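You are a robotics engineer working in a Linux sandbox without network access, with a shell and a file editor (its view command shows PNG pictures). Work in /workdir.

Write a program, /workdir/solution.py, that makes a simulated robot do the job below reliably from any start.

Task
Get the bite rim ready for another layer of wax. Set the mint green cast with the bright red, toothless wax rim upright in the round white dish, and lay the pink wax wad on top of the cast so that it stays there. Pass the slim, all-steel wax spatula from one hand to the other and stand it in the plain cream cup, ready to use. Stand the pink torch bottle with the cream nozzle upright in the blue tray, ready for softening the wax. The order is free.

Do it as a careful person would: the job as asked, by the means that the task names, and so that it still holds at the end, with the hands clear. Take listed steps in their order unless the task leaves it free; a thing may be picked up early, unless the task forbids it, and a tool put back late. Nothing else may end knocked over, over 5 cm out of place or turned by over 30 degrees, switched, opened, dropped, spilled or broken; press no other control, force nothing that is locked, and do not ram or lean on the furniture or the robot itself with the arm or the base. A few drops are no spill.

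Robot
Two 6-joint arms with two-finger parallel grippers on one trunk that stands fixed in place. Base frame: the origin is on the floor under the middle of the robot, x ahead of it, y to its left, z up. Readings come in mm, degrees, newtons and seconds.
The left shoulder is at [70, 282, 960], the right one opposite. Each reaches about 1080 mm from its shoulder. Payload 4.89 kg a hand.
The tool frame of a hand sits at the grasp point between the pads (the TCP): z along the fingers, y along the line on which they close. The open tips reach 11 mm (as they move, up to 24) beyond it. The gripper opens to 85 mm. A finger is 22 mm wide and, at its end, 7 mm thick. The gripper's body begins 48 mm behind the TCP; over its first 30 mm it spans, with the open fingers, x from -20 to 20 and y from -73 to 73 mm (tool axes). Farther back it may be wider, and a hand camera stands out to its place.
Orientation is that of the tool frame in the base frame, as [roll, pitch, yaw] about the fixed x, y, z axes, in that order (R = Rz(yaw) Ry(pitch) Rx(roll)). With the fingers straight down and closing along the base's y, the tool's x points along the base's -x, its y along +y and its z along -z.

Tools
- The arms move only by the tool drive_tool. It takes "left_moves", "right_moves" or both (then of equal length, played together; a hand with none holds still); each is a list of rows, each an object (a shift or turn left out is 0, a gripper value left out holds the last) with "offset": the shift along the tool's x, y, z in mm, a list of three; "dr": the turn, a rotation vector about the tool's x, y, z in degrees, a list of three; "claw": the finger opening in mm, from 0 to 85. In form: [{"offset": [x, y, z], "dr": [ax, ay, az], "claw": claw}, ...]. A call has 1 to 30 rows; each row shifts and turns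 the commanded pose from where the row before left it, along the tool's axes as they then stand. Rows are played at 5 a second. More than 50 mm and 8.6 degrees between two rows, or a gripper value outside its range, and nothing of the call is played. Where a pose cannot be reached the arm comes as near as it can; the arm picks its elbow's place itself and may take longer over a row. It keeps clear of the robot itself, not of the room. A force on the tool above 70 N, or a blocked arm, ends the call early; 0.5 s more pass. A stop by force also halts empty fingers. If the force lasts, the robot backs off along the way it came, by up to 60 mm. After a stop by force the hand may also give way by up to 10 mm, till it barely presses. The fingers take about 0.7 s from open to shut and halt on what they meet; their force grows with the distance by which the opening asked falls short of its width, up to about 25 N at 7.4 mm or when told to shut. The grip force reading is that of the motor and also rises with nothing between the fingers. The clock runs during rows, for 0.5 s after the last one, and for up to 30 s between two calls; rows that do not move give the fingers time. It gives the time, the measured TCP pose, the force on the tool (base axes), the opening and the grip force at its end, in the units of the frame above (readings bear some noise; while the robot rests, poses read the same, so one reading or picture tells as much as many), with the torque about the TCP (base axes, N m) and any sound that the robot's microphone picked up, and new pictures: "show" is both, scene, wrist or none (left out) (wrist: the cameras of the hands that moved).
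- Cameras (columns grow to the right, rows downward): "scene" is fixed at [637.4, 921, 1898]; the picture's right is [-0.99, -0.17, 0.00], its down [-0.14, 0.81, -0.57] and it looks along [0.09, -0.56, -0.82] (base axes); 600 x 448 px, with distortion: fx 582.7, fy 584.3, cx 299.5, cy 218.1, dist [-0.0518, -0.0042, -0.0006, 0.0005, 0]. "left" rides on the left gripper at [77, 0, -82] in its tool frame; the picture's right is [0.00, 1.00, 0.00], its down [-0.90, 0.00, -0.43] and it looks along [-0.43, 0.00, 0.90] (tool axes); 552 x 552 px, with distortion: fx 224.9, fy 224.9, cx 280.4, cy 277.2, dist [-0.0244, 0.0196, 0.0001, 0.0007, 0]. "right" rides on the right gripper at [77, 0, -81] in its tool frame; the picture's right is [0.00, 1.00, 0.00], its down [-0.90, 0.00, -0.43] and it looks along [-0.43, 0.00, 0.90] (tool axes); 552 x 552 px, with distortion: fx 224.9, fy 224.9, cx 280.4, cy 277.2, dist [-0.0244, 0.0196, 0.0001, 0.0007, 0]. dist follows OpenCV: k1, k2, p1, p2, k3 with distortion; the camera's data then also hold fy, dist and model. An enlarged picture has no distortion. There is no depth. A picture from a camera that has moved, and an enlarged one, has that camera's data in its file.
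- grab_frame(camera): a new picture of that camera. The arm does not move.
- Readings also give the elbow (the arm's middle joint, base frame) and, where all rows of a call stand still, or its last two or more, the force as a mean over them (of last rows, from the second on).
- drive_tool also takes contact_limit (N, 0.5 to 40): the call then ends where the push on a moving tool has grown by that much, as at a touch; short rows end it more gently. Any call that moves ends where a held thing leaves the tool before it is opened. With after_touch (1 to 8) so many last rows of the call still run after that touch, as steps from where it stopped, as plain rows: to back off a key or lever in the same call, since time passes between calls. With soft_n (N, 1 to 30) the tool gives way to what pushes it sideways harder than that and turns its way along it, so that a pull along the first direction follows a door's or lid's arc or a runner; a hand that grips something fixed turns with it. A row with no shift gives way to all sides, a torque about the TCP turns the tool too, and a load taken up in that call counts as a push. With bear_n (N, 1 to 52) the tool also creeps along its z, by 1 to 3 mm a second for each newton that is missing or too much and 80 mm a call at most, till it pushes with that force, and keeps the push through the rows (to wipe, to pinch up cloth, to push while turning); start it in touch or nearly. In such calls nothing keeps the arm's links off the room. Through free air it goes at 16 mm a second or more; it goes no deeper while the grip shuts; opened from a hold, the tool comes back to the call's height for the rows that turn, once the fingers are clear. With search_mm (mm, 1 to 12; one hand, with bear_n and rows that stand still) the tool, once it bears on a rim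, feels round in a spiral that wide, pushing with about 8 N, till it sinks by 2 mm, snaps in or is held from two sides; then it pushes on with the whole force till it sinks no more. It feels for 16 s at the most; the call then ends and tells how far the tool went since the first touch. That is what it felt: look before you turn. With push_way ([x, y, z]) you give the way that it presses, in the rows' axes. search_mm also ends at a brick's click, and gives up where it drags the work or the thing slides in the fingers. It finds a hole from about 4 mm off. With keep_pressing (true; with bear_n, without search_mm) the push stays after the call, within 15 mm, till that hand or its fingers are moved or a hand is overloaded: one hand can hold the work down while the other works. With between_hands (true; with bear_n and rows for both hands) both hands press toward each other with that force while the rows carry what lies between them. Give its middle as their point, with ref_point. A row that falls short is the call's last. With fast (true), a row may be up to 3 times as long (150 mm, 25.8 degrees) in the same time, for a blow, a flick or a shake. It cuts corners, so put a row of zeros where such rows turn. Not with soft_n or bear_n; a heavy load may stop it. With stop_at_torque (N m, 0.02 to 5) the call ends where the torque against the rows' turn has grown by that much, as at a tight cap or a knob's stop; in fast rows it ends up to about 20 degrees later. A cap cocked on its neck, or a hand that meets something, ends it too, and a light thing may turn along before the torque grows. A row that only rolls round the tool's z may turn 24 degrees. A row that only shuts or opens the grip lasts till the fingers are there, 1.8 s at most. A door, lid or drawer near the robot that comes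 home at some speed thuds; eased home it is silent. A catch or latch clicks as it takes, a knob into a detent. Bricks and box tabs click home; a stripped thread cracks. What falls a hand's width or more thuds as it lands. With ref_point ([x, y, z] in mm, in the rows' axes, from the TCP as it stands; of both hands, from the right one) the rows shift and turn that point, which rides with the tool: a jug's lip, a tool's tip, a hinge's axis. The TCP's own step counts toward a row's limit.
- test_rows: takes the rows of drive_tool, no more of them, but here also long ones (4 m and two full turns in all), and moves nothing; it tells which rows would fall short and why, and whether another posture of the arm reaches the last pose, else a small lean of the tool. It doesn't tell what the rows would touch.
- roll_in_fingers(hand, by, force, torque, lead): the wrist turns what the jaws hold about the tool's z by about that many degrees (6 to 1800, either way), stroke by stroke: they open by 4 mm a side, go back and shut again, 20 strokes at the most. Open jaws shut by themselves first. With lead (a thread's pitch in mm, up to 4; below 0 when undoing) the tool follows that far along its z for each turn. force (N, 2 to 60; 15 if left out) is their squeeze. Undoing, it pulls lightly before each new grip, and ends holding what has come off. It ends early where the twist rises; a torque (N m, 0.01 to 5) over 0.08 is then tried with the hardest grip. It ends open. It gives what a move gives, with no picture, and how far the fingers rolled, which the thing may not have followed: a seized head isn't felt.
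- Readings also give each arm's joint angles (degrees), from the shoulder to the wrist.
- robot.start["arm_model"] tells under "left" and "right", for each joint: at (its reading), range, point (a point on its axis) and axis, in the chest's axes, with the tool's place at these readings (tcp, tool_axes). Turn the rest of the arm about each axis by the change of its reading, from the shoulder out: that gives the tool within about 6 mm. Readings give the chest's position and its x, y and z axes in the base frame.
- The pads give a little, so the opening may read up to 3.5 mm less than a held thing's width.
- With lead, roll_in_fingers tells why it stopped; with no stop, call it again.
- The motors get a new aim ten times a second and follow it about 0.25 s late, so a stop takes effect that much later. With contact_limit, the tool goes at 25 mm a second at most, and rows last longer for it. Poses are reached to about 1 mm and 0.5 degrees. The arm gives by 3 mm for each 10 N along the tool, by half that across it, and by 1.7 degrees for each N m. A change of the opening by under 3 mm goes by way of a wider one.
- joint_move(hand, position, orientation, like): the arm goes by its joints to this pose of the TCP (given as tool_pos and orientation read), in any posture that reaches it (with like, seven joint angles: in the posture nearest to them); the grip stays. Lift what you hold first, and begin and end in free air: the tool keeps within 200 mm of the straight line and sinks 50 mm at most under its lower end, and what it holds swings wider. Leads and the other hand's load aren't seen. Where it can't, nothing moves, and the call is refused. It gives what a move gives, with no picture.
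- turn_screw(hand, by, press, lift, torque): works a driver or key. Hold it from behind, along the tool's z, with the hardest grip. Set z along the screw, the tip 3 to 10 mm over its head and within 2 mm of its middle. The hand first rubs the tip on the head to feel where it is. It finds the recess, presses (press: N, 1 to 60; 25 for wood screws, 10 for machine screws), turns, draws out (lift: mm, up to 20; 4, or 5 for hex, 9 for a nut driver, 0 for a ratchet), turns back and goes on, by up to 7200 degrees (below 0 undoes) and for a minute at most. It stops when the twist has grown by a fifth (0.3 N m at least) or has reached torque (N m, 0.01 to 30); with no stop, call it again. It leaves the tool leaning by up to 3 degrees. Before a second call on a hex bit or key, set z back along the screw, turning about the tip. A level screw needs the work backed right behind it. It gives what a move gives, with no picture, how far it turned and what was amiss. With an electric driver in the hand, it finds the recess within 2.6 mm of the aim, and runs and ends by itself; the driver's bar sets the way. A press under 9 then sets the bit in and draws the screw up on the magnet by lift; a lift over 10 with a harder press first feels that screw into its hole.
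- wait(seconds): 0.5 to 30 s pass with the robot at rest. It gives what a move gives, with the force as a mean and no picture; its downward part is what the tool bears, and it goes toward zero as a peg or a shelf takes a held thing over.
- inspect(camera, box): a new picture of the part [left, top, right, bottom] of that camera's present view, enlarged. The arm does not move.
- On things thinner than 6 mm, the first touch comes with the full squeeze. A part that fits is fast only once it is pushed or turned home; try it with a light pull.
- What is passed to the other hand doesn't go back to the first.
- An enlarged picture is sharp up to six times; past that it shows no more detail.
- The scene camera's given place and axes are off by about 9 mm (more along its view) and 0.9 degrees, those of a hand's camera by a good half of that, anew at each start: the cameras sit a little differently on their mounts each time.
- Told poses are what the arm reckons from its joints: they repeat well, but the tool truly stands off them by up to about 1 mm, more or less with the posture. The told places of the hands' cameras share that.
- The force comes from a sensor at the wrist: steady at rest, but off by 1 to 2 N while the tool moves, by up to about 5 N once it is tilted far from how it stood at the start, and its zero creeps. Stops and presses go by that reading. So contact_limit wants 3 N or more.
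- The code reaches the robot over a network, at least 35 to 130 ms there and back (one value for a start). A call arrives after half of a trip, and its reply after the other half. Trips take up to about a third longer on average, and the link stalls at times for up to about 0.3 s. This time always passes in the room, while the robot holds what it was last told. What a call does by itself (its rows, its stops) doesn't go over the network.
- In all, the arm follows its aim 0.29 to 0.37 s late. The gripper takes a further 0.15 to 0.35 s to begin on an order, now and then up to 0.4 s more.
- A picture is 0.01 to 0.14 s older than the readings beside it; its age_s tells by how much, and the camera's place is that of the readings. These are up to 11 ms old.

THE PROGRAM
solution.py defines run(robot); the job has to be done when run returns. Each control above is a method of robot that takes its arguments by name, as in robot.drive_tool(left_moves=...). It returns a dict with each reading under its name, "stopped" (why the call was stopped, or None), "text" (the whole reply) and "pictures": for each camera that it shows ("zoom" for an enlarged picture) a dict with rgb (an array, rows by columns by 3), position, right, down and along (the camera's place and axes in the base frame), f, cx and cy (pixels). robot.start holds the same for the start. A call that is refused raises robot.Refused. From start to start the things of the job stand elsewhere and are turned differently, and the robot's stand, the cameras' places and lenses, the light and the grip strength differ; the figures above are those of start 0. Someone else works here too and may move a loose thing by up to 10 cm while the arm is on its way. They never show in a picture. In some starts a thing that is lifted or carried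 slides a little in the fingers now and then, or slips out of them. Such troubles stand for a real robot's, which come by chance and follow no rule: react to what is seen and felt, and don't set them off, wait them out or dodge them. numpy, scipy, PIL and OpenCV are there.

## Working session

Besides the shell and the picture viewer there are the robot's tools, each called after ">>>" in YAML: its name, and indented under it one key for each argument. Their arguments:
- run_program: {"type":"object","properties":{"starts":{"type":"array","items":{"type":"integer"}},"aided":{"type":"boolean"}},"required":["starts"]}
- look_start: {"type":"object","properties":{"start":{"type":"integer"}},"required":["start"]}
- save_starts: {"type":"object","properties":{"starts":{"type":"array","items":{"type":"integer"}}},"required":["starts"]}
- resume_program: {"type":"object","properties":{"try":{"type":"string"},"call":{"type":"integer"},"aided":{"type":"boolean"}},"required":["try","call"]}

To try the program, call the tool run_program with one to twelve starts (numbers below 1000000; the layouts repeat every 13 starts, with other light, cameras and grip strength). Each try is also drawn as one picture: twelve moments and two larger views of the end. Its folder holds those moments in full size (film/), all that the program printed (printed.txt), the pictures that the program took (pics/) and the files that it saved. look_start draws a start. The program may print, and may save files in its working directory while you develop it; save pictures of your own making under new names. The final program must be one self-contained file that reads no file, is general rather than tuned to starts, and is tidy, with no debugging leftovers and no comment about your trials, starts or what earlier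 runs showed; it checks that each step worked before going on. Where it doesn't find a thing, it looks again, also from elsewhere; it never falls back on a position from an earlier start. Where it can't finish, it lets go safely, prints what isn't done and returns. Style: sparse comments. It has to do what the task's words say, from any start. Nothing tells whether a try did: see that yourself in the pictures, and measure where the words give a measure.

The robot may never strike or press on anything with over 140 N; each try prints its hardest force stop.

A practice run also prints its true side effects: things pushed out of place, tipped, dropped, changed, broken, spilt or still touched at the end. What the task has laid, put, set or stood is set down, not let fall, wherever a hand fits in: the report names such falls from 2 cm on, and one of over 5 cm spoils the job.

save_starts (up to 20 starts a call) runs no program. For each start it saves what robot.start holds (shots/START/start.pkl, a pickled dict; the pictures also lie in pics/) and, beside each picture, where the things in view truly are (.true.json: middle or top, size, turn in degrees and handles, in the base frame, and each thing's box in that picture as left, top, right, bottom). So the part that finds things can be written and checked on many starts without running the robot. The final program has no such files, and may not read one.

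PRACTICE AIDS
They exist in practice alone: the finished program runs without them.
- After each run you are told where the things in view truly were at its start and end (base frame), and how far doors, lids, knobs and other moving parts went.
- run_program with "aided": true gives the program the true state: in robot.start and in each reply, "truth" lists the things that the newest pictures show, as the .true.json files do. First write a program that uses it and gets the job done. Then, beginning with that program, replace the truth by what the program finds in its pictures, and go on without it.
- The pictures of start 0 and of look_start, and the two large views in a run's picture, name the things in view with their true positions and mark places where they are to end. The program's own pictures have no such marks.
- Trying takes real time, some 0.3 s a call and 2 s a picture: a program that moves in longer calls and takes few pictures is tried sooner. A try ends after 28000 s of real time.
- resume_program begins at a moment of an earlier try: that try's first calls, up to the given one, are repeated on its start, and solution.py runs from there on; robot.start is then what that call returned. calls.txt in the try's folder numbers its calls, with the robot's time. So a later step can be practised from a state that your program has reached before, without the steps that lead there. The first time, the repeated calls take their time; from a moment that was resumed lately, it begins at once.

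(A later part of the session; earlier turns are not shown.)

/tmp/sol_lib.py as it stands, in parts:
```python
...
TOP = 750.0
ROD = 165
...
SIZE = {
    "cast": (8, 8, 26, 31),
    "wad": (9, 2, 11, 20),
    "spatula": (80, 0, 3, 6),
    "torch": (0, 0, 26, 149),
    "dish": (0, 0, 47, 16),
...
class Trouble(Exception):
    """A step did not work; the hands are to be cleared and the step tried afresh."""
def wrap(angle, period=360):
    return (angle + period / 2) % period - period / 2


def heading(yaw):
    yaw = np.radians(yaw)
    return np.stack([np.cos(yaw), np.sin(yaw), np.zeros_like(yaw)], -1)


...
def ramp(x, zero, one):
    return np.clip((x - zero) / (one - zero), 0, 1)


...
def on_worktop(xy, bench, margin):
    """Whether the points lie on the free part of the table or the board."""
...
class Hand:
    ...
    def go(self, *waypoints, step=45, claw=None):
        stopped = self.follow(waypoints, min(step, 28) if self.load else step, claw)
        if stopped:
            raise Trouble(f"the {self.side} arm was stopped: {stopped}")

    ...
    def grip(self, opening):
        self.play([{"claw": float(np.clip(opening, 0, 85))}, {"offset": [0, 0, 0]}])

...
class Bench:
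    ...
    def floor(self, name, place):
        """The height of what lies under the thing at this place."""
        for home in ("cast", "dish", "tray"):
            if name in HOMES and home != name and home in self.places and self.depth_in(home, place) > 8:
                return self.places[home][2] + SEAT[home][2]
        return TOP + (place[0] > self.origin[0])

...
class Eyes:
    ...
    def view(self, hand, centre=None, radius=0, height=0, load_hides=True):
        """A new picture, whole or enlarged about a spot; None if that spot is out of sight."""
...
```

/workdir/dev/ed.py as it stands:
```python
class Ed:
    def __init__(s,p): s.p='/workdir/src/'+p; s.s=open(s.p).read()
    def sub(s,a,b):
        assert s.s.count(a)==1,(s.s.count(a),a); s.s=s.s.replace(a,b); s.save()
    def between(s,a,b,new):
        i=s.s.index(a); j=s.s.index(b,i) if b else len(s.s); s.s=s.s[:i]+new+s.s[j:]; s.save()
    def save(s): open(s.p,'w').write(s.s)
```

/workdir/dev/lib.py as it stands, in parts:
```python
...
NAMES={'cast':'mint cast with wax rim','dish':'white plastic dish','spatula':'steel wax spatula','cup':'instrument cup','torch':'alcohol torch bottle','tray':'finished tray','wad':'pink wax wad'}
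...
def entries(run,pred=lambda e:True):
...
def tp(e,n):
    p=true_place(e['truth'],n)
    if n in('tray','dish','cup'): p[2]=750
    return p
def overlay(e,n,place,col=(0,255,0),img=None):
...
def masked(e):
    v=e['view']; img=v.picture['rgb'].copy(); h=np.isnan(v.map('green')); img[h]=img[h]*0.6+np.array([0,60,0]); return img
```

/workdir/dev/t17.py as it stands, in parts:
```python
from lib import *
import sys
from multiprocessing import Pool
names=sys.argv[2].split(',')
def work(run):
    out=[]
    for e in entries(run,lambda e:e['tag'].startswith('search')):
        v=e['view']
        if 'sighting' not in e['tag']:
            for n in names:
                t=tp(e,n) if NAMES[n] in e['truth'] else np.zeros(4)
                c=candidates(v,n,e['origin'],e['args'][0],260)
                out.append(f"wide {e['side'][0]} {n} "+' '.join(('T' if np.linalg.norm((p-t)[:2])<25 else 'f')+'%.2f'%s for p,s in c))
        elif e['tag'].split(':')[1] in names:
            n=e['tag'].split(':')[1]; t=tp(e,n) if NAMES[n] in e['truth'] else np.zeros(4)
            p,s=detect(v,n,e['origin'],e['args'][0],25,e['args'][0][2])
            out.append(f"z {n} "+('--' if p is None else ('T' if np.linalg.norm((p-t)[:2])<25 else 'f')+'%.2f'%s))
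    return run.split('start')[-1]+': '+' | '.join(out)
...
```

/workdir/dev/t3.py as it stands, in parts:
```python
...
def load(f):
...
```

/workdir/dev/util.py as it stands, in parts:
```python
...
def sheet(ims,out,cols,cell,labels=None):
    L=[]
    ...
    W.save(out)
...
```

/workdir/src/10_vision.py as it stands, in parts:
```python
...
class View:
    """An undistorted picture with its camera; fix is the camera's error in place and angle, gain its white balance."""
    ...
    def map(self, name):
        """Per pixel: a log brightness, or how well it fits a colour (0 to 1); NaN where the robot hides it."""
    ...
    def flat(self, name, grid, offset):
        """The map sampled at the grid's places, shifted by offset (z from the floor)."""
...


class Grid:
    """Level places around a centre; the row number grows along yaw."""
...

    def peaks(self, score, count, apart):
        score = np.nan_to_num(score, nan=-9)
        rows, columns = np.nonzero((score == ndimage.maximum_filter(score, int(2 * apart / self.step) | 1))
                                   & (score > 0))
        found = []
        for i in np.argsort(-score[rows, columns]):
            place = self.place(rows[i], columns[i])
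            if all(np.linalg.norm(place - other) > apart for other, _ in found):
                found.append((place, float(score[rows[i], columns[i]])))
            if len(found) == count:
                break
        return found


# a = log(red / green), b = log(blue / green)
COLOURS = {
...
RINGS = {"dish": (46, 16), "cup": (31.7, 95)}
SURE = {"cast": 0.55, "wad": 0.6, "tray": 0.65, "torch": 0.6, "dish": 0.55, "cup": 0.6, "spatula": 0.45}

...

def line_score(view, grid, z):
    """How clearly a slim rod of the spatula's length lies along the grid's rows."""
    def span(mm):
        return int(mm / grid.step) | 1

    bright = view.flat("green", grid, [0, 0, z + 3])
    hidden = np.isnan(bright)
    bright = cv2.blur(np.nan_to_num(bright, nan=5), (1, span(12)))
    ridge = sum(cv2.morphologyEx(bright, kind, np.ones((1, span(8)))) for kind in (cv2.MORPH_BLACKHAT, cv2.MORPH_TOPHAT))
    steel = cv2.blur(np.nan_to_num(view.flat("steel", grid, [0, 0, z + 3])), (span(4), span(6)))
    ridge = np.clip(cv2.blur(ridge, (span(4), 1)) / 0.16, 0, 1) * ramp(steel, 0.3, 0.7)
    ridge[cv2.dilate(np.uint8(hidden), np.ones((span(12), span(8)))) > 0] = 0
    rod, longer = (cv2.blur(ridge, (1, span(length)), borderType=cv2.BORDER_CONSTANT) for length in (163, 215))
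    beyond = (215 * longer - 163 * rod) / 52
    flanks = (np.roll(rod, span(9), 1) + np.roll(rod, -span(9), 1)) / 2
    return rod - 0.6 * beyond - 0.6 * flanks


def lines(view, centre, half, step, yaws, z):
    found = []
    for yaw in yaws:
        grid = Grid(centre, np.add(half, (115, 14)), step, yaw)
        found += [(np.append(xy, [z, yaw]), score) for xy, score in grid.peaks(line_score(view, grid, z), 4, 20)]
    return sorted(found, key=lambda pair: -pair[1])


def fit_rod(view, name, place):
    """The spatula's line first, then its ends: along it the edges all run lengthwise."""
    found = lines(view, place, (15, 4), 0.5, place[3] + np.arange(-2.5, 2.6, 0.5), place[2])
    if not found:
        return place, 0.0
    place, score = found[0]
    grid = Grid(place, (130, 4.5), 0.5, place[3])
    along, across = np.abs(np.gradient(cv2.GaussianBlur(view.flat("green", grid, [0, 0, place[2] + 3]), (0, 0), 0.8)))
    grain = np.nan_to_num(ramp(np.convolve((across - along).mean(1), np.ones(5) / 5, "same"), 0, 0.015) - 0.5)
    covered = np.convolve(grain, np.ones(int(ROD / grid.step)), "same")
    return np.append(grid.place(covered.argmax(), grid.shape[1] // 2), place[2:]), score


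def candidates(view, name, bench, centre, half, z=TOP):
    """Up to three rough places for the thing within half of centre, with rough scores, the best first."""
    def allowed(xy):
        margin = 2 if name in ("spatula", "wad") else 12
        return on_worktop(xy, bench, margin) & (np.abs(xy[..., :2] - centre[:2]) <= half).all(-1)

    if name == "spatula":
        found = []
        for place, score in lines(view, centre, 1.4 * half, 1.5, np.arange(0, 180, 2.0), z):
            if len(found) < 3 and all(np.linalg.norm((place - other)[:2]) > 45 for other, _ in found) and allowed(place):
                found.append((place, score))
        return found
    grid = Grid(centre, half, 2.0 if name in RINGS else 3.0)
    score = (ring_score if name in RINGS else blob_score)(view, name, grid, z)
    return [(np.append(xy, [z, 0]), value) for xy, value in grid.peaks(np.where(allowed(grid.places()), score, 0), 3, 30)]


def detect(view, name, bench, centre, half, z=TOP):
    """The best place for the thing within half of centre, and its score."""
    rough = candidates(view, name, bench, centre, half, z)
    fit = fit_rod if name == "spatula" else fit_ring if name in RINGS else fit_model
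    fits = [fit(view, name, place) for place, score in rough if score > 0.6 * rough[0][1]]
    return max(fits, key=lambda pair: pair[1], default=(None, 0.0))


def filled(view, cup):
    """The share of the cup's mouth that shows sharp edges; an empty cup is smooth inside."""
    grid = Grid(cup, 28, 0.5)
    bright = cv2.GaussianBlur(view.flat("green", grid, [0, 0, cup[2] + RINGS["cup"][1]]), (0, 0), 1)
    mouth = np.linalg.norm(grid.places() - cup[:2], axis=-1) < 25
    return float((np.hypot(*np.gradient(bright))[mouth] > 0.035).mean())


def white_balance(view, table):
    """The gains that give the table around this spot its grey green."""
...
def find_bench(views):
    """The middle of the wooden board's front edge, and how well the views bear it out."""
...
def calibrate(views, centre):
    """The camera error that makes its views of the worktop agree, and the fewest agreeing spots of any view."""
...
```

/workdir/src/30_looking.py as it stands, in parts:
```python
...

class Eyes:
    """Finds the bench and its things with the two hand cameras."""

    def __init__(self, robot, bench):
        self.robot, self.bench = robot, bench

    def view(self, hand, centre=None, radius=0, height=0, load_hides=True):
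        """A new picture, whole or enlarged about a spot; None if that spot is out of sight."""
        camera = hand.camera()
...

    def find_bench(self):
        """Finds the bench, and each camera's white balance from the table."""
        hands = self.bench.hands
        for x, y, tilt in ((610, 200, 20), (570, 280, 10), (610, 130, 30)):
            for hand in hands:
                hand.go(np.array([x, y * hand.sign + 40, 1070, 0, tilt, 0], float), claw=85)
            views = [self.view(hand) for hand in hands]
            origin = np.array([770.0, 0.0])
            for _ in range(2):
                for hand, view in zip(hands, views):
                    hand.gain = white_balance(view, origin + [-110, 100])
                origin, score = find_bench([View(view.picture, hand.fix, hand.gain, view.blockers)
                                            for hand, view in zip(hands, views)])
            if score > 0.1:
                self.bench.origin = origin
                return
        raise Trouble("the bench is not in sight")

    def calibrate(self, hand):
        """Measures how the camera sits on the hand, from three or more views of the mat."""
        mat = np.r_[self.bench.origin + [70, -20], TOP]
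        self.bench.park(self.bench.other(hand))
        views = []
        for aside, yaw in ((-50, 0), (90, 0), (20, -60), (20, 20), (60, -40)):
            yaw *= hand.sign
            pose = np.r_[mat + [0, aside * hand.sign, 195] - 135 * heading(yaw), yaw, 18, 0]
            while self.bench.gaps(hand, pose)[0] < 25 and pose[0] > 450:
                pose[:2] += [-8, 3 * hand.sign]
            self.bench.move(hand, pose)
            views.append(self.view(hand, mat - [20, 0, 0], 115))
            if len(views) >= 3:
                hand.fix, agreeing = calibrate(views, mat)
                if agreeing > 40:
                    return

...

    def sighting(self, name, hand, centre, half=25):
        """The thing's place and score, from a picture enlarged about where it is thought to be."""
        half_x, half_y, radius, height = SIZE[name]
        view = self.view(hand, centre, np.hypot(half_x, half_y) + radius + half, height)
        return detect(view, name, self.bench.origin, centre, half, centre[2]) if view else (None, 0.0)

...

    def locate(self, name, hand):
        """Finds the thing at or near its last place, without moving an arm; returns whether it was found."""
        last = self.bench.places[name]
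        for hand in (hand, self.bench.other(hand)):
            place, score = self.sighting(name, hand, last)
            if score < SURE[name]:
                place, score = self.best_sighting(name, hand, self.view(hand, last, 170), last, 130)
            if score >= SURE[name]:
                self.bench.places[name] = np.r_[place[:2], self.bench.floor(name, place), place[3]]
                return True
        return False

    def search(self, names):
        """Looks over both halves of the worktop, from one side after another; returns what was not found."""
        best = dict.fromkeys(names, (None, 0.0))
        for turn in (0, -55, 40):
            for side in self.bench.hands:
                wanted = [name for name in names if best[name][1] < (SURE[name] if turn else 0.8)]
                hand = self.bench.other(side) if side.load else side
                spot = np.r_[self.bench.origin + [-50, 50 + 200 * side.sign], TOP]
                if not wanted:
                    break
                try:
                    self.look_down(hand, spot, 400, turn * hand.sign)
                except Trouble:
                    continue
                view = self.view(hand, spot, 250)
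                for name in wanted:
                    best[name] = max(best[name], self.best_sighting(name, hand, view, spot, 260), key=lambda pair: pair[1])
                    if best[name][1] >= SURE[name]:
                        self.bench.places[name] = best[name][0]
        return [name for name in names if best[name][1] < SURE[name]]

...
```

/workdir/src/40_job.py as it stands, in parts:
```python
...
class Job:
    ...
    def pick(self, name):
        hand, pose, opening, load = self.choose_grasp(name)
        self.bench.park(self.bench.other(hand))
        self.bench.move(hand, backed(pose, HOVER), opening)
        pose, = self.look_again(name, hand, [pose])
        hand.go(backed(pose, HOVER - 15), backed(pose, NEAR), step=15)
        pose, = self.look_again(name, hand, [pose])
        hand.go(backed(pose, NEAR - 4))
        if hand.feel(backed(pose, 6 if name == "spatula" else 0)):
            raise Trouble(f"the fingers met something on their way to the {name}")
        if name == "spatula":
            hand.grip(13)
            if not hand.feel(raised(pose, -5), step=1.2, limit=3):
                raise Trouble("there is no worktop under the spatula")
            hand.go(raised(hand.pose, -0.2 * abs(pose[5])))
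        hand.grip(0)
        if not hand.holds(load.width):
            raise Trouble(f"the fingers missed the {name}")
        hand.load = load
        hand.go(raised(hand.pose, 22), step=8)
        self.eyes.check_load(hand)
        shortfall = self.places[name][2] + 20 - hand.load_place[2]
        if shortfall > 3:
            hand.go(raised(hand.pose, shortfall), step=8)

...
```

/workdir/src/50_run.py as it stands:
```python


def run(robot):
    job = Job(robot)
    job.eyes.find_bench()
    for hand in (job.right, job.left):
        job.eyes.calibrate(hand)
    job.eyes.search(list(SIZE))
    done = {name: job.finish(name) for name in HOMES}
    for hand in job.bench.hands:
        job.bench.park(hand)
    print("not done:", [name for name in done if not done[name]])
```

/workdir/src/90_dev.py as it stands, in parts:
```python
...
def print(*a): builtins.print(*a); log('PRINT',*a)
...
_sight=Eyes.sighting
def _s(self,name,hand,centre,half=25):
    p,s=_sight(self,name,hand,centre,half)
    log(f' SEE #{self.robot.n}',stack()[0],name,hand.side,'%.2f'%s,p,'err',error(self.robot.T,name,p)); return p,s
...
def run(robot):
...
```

View /workdir/pics/a.png

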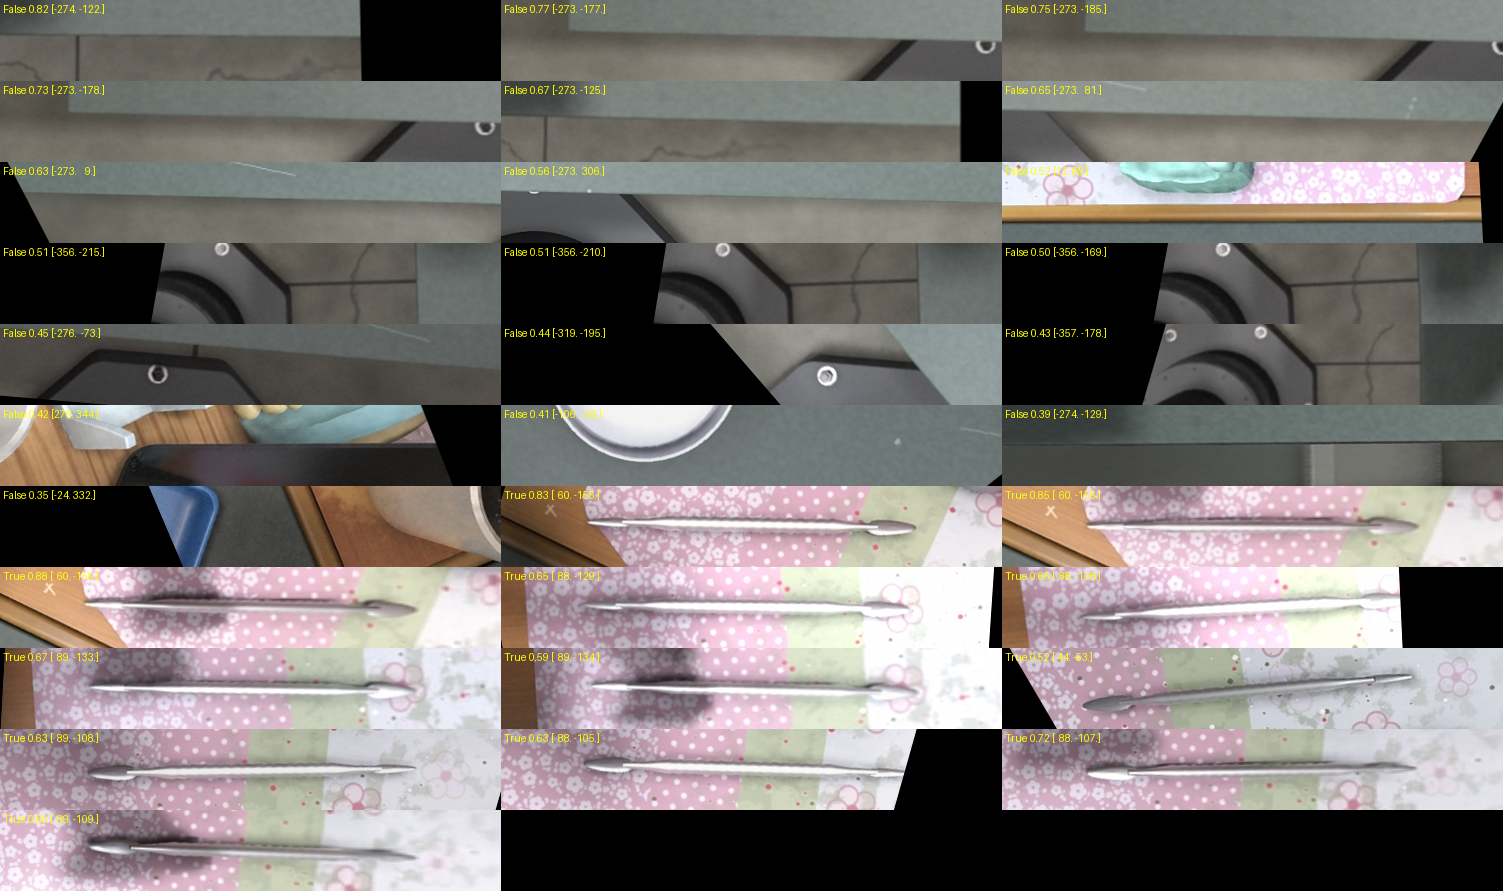

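```bash
cd /workdir/dev; python3 - <<'E'
from ed import Ed
e=Ed('10_vision.py')
e.between('def lines(view','def detect(view','''def fit_rod(view, name, place):
    """The spatula's line first, then its ends; along it all edges run lengthwise, and both sides look alike."""
    def strip(colour, grid):
        return view.flat(colour, grid, [0, 0, place[2] + 3])

    def slopes(grid):
        return np.gradient(cv2.GaussianBlur(strip("green", grid), (0, 0), 0.8))

    def aligned(yaw):
        grid = Grid(place, (70, 14), 0.5, yaw)
        across = np.clip(np.nan_to_num(slopes(grid)[1]), -0.1, 0.1)
        edges = np.abs(cv2.blur(across, (1, 61))).mean(0)
        column = np.convolve(edges, np.ones(15), "same").argmax()
        near = np.abs(np.arange(len(edges)) - column) <= 8
        centre = np.average(np.nonzero(near)[0], weights=edges[near] + 1e-9)
        return edges[near].sum(), np.append(grid.place(grid.shape[0] // 2, centre), [place[2], yaw])

    for turns in (np.arange(-9, 10, 1.5), np.arange(-1.5, 1.6, 0.25)):
        place = max((aligned(place[3] + turn) for turn in turns), key=lambda pair: pair[0])[1]
        grid = Grid(place, (150, 4.5), 0.5, place[3])
        along, across = np.abs(slopes(grid))
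        grain = ramp(np.convolve((across - along).mean(1), np.ones(5) / 5, "same"), 0, 0.015)
        row = np.convolve(np.nan_to_num(grain - 0.5), np.ones(2 * ROD), "same").argmax()
        place = np.append(grid.place(row, grid.shape[1] // 2), place[2:])
    offset = np.abs(np.arange(len(grain)) - row) / 2
    body, beyond = np.nan_to_num(grain[offset < 80]), np.nan_to_num(grain[(offset > 88) & (offset < 105)], nan=0.5)
    grid = Grid(place, (70, 11), 1.0, place[3])
    sides = [strip(colour, grid) for colour in ("a", "b", "green")]
    unlike = np.nan_to_num([side[:, :4].mean(1) - side[:, -4:].mean(1) for side in sides]).mean(1) / [0.1, 0.1, 0.8]
    steel = np.nan_to_num(strip("steel", grid)[:, 10:13]).mean()
    return place, float(body.mean() * (1 - 0.6 * beyond.mean()) * ramp(np.linalg.norm(unlike), 1.2, 0.5) * ramp(steel, 0.3, 0.7))


def candidates(view, name, bench, centre, half, z=TOP):
    """Up to three rough places for the thing within half of centre, with rough scores, the best first."""
    if name == "spatula":
        grids = {yaw: Grid(centre, 1.4 * half + np.array([115, 14]), 1.5, yaw) for yaw in np.arange(0, 180, 2.0)}
    else:
        grids = {0: Grid(centre, half, 2.0 if name in RINGS else 3.0)}
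    rough = line_score if name == "spatula" else ring_score if name in RINGS else blob_score
    peaks = [(np.append(xy, [z, yaw]), score) for yaw, grid in grids.items()
             for xy, score in grid.peaks(rough(view, name, grid, z), 30)]
    found = []
    for place, score in sorted(peaks, key=lambda pair: -pair[1]):
        if (len(found) < 3 and np.abs(place[:2] - centre[:2]).max() <= half and on_worktop(place, bench, 12)
                and all(np.linalg.norm((place - other)[:2]) > 35 for other, _ in found)):
            found.append((place, score))
    return found


''')
e.sub('def line_score(view, grid, z):','def line_score(view, name, grid, z):')
e.between('    def peaks(self','# a = log','''    def peaks(self, score, apart):
        score = np.nan_to_num(score)
        highest = cv2.dilate(score, np.ones((int(apart / self.step) | 1,) * 2))
        return [(self.place(row, column), float(score[row, column]))
                for row, column in np.argwhere((score == highest) & (score > max(0.3 * score.max(), 0.02)))]


''')
E
cat > t19.py <<'E'
from lib import *
from multiprocessing import Pool
R=pickle.load(open('/tmp/rods.pkl','rb'))
def work(i):
    r=R[i]; e=r['e']; v=View(e['picture'],e['fix'],e.get('gain',r.get('gain',1.0)),e['blockers'])
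    if 'gain' not in e: v=next(x for x in entries('/workdir/runs/'+e['run'],lambda x:x['n']==e['n'] and x['tag']==e['tag']))['view']
    t=tp(e,'spatula') if NAMES['spatula'] in e['truth'] else np.zeros(4)
    if r['ok']:
        c=e['args'][0] if 'args' in e else np.r_[t[:2]+[6,-5],751]
        p,s=detect(v,'spatula',e['origin'],c,25,c[2])
    else: p,s=fit_rod(v,'spatula',r['p'])
    if p is None: return r['ok'],e['tag'],0,0,0,0
    return r['ok'],e['tag'],s,(p-t)[:3]@heading(t[3]),(p-t)[:3]@heading(t[3]+90),wrap(p[3]-t[3],180)
with Pool(2) as P: Q=P.map(work,range(len(R)))
print('false',np.sort([q[2] for q in Q if not q[0]])[::-1].round(2).tolist()[:15])
for k,f in (('own',lambda t:t.startswith('own') or 'look_again' in t),('other',lambda t:t.startswith('other')),('search',lambda t:'search' in t)):
    A=np.array([q[2:] for q in Q if q[0] and f(q[1])]); print(k,len(A),'score',np.sort(A[:,0]).round(2).tolist()[:8],np.median(A[:,0]).round(2))
    for j,nm in((1,'along'),(2,'lat'),(3,'yaw')): print('   ',nm,np.abs(A[:,j]).mean().round(1),np.sort(np.abs(A[:,j]))[-5:])
E
time python3 t19.py;  python3 t17.py '013*' spatula
```

```text
false [0.48, 0.47, 0.47, 0.47, 0.46, 0.46, 0.46, 0.44, 0.43, 0.38, 0.26, 0.2, 0.17, 0.17, 0.15]
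own 34 score [0.85, 0.85, 0.89, 0.92, 0.92, 0.92, 0.94, 0.94] 0.96
    along 0.9 [1.7 1.7 1.8 2.1 3.5]
    lat 1.6 [3.1 3.2 3.3 3.5 4.1]
    yaw 0.3 [0.5 0.5 0.8 0.8 1.5]
other 26 score [0.71, 0.73, 0.74, 0.75, 0.77, 0.79, 0.81, 0.82] 0.87
    along 3.2 [ 3.9  4.4  6.3  8.  20.3]
    lat 2.9 [4.4 4.5 4.8 4.8 6.7]
    yaw 1.1 [2.2 2.2 2.8 2.8 3.8]
search 7 score [0.75, 0.8, 0.86, 0.9, 0.91, 0.97, 0.99] 0.9
    along 1.4 [0.7 0.9 2.2 2.3 2.9]
    lat 1.0 [0.6 0.8 0.9 0.9 3.4]
    yaw 0.4 [0.2 0.5 0.5 0.5 0.5]
23: wide l spatula f0.27 f0.26 f0.26 | z spatula f0.13 | z spatula f0.00 | z spatula f0.00 | wide r spatula T0.50 f0.31 f0.29 | z spatula T0.99
24: wide l spatula f0.42 f0.41 f0.29 | z spatula -- | z spatula -- | z spatula f0.26 | wide r spatula T0.65 f0.56 f0.43 | z spatula T0.97 | z spatula T0.80 | z spatula f0.19
25: wide l spatula f0.41 f0.34 f0.30 | z spatula f0.07 | z spatula T0.86 | z spatula f0.00 | wide r spatula T0.34 f0.26 f0.26 | z spatula f0.17 | z spatula f0.14
26: wide l spatula f0.32 f0.29 f0.29 | z spatula f0.00 | z spatula f0.00 | z spatula -- | wide r spatula T0.52 f0.46 f0.37 | z spatula T0.90 | z spatula T0.75 | z spatula f0.09
27: wide l spatula f0.32 f0.31 f0.28 | z spatula f0.51 | z spatula f0.00 | z spatula f0.00 | wide r spatula T0.69 f0.30 f0.29 | z spatula T0.91 | z spatula f0.17 | z spatula f0.39
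real	0m9.212s
user	0m16.917s
sys	0m0.873s
```

```bash
cd /workdir/dev; python3 - <<'E'
from ed import Ed
e=Ed('10_vision.py')
e.sub('"spatula": 0.45}','"spatula": 0.62}')
e.between('def candidates(view','def filled','''def detect(view, name, bench, centre, half):
    """Likely places for the thing within half of centre and at its height, with their scores, the best first."""
    if name == "spatula":
        rough, fit, count = line_score, fit_rod, 8
        grids = {yaw: Grid(centre, 1.4 * half + np.array([115, 14]), 1.5, yaw) for yaw in np.arange(0, 180, 2.0)}
    else:
        rough, fit, count = (ring_score, fit_ring, 3) if name in RINGS else (blob_score, fit_model, 4)
        grids = {0: Grid(centre, half, 2.0 if name in RINGS else 3.0)}
    peaks = [(np.append(xy, [centre[2], yaw]), score) for yaw, grid in grids.items()
             for xy, score in grid.peaks(rough(view, name, grid, centre[2]), 30)]
    starts = []
    for place, _ in sorted(peaks, key=lambda pair: -pair[1]):
        if (len(starts) < count and np.abs(place[:2] - centre[:2]).max() <= half and on_worktop(place, bench, 12)
                and all(np.linalg.norm((place - other)[:2]) > 20 for other in starts)):
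            starts.append(place)
    fits = [fit(view, name, place) for place in starts]
    return sorted([pair for pair in fits if on_worktop(pair[0], bench, 8)], key=lambda pair: -pair[1])


''')
e=Ed('30_looking.py')
e.between('    def sighting(self','    def locate(self','''    def sighting(self, name, hand, centre):
        """The thing's place and score, from a picture enlarged about where it is thought to be."""
        half_x, half_y, radius, height = SIZE[name]
        view = self.view(hand, centre, np.hypot(half_x, half_y) + radius + 25, height)
        return next(iter(detect(view, name, self.bench.origin, centre, 25) if view else []), NOTHING)

    def best_sighting(self, name, hand, view, centre, half):
        """The best of the likely places in a wide view, each judged in an enlarged picture."""
        best = NOTHING
        for place, score in detect(view, name, self.bench.origin, np.append(centre[:2], TOP), half)[:3] if view else []:
            if score > 0.7 * SURE[name] and best[1] < CERTAIN:
                place[2] = self.bench.floor(name, place)
                best = max(best, self.sighting(name, hand, place), key=lambda pair: pair[1])
        return best

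''')
e.sub('best = dict.fromkeys(names, (None, 0.0))','best = dict.fromkeys(names, NOTHING)')
e.sub('(SURE[name] if turn else 0.8)','(SURE[name] if turn else CERTAIN)')
e.sub('class Eyes:','''NOTHING = (None, 0.0)


class Eyes:''')
e.between('    def find_bench(self)','    def calibrate(self','''    def find_bench(self):
        """Finds the bench, and for each camera its white balance and how it sits on the hand."""
        hands = self.bench.hands

        def measure(views, origin):
            for hand, view in zip(hands, views):
                hand.gain = white_balance(view, origin + [-110, 100])
            return find_bench([View(view.picture, hand.fix, hand.gain, view.blockers) for hand, view in zip(hands, views)])

        for x, y, tilt in ((610, 200, 20), (570, 280, 10), (610, 130, 30)):
            for hand in hands:
                hand.go(np.array([x, y * hand.sign + 40, 1070, 0, tilt, 0], float), claw=85)
            views = [self.view(hand) for hand in hands]
            origin, score = measure(views, measure(views, np.array([770.0, 0.0]))[0])
            if score > 0.1:
                self.bench.origin = origin
                for hand in reversed(hands):
                    self.calibrate(hand)
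                self.bench.origin, _ = measure(views, origin)
                return
        raise Trouble("the bench is not in sight")

''')
e=Ed('10_vision.py')
e.sub('SURE = {','# A sighting counts from the first score on; from the second on, no better one is looked for.\nSURE = {')
e.sub('"spatula": 0.62}\n','"spatula": 0.62}\nCERTAIN = 0.76\n')
e=Ed('40_job.py')
e.sub('hand.grip(13)','hand.grip(18)')
e=Ed('50_run.py')
e.sub('''    for hand in (job.right, job.left):
        job.eyes.calibrate(hand)
''','')
e=Ed('90_dev.py')
e.sub('''def _s(self,name,hand,centre,half=25):
    p,s=_sight(self,name,hand,centre,half)''','''def _s(self,name,hand,centre):
    p,s=_sight(self,name,hand,centre)''')
E
cat > t17.py <<'E'
from lib import *
import sys,time
from multiprocessing import Pool
names=sys.argv[2].split(',')
def work(run):
    out={}
    for e in entries(run,lambda e:e['tag'].startswith('search') and 'sighting' not in e['tag']):
        v=e['view']
        for n in names:
            t=tp(e,n) if NAMES[n] in e['truth'] else np.zeros(4)
            c=detect(v,n,e['origin'],e['args'][0],260)
            T=[s for p,s in c if np.linalg.norm((p-t)[:2])<25]; F=[s for p,s in c if np.linalg.norm((p-t)[:2])>=25]
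            out.setdefault(n,[]).append(('T%.2f'%max(T) if T else '')+('f%.2f'%max(F) if F and max(F)>0.35 else '') or '-')
    return run.split('start')[-1]+': '+' | '.join(n+' '+','.join(v) for n,v in out.items())
with Pool(2) as P: print('\n'.join(P.map(work,sorted(glob.glob('/workdir/runs/'+sys.argv[1])))))
E
time python3 t17.py '01[23]*' spatula,torch,wad,cast,dish,cup,tray
```

```text
20: spatula -,T0.94 | torch f0.48,T0.83f0.48 | wad -,T0.93 | cast T0.61,- | dish T1.06,T1.07 | cup T1.00,- | tray T0.98,-
21: spatula -,T0.87 | torch -,T0.86f0.49 | wad -,T0.90 | cast T0.70,- | dish T1.07f0.36,T1.07 | cup T0.99,- | tray T0.99,-
22: spatula f0.54,T0.82 | torch f0.49,T0.86 | wad -,T0.81 | cast T0.59,T0.69 | dish -,T1.07 | cup T0.94,- | tray T0.88,-
23: spatula -,T0.61 | torch f0.39,T0.90f0.54 | wad -,T0.82f0.60 | cast T0.72,T0.72 | dish T1.08,T1.06f0.38 | cup T0.99,- | tray T0.99,-
24: spatula -,T0.90 | torch f0.45,T0.88f0.49 | wad -,T0.83 | cast T0.63,- | dish T1.05,T1.06 | cup T0.91,- | tray T1.00,-
25: spatula T0.77f0.43,T0.57f0.40 | torch f0.47,T0.87f0.53 | wad -,T0.95 | cast T0.73,- | dish T1.05,T1.00 | cup T1.00,- | tray T0.99,-
26: spatula -,T0.78 | torch f0.40,T0.84f0.48 | wad -,T0.89 | cast T0.70,T0.77 | dish f0.37,T1.06f0.48 | cup T0.87,- | tray T0.99,-
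27: spatula -,T0.77 | torch f0.44,T0.84f0.49 | wad -,T0.93 | cast T0.72,- | dish T1.07,T1.06f0.36 | cup T0.99,- | tray T0.98,-
real	0m19.693s
user	0m37.590s
sys	0m0.499s
```

```bash
cd /workdir/dev; cat > t20.py <<'E'
from lib import *
ims=[];L=[]
for run,sel in (('013_start23',lambda e:e['tag'].startswith('search') and 'sighting' not in e['tag'] and e['side']=='right'),('013_start24',lambda e:e['n']==34),('013_start26',lambda e:e['n']==120),('013_start25',lambda e:e['n']==42)):
    for e in entries('/workdir/runs/'+run,sel):
        n='torch' if e['n']==42 else 'wad'
        img=masked(e)
        for p,s in detect(e['view'],n,e['origin'],e['args'][0],260 if 'sighting' not in e['tag'] else 25): overlay(e,n,p,img=img); print(run,p,round(s,2))
        ims+=[img,np.nan_to_num(e['view'].map('wax' if n=='wad' else 'rose'))]
sheet(ims,'/workdir/pics/a.png',4,380)
E
python3 t20.py
```

```text
013_start23 [ 814.7 -125.9  750.    30.2] 0.82
013_start23 [994.5  89.4 750.  227. ] 0.6
013_start23 [978.5  70.9 750.   71.4] 0.23
013_start23 [977.2  69.  750.   65. ] 0.23
013_start24 [477.1 -79.5 750.   67.5] 0.67
013_start26 [734.4 -43.9 771.   -2.2] 0.71
013_start25 [ 659.6 -337.1  750.     0. ] 0.76
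```

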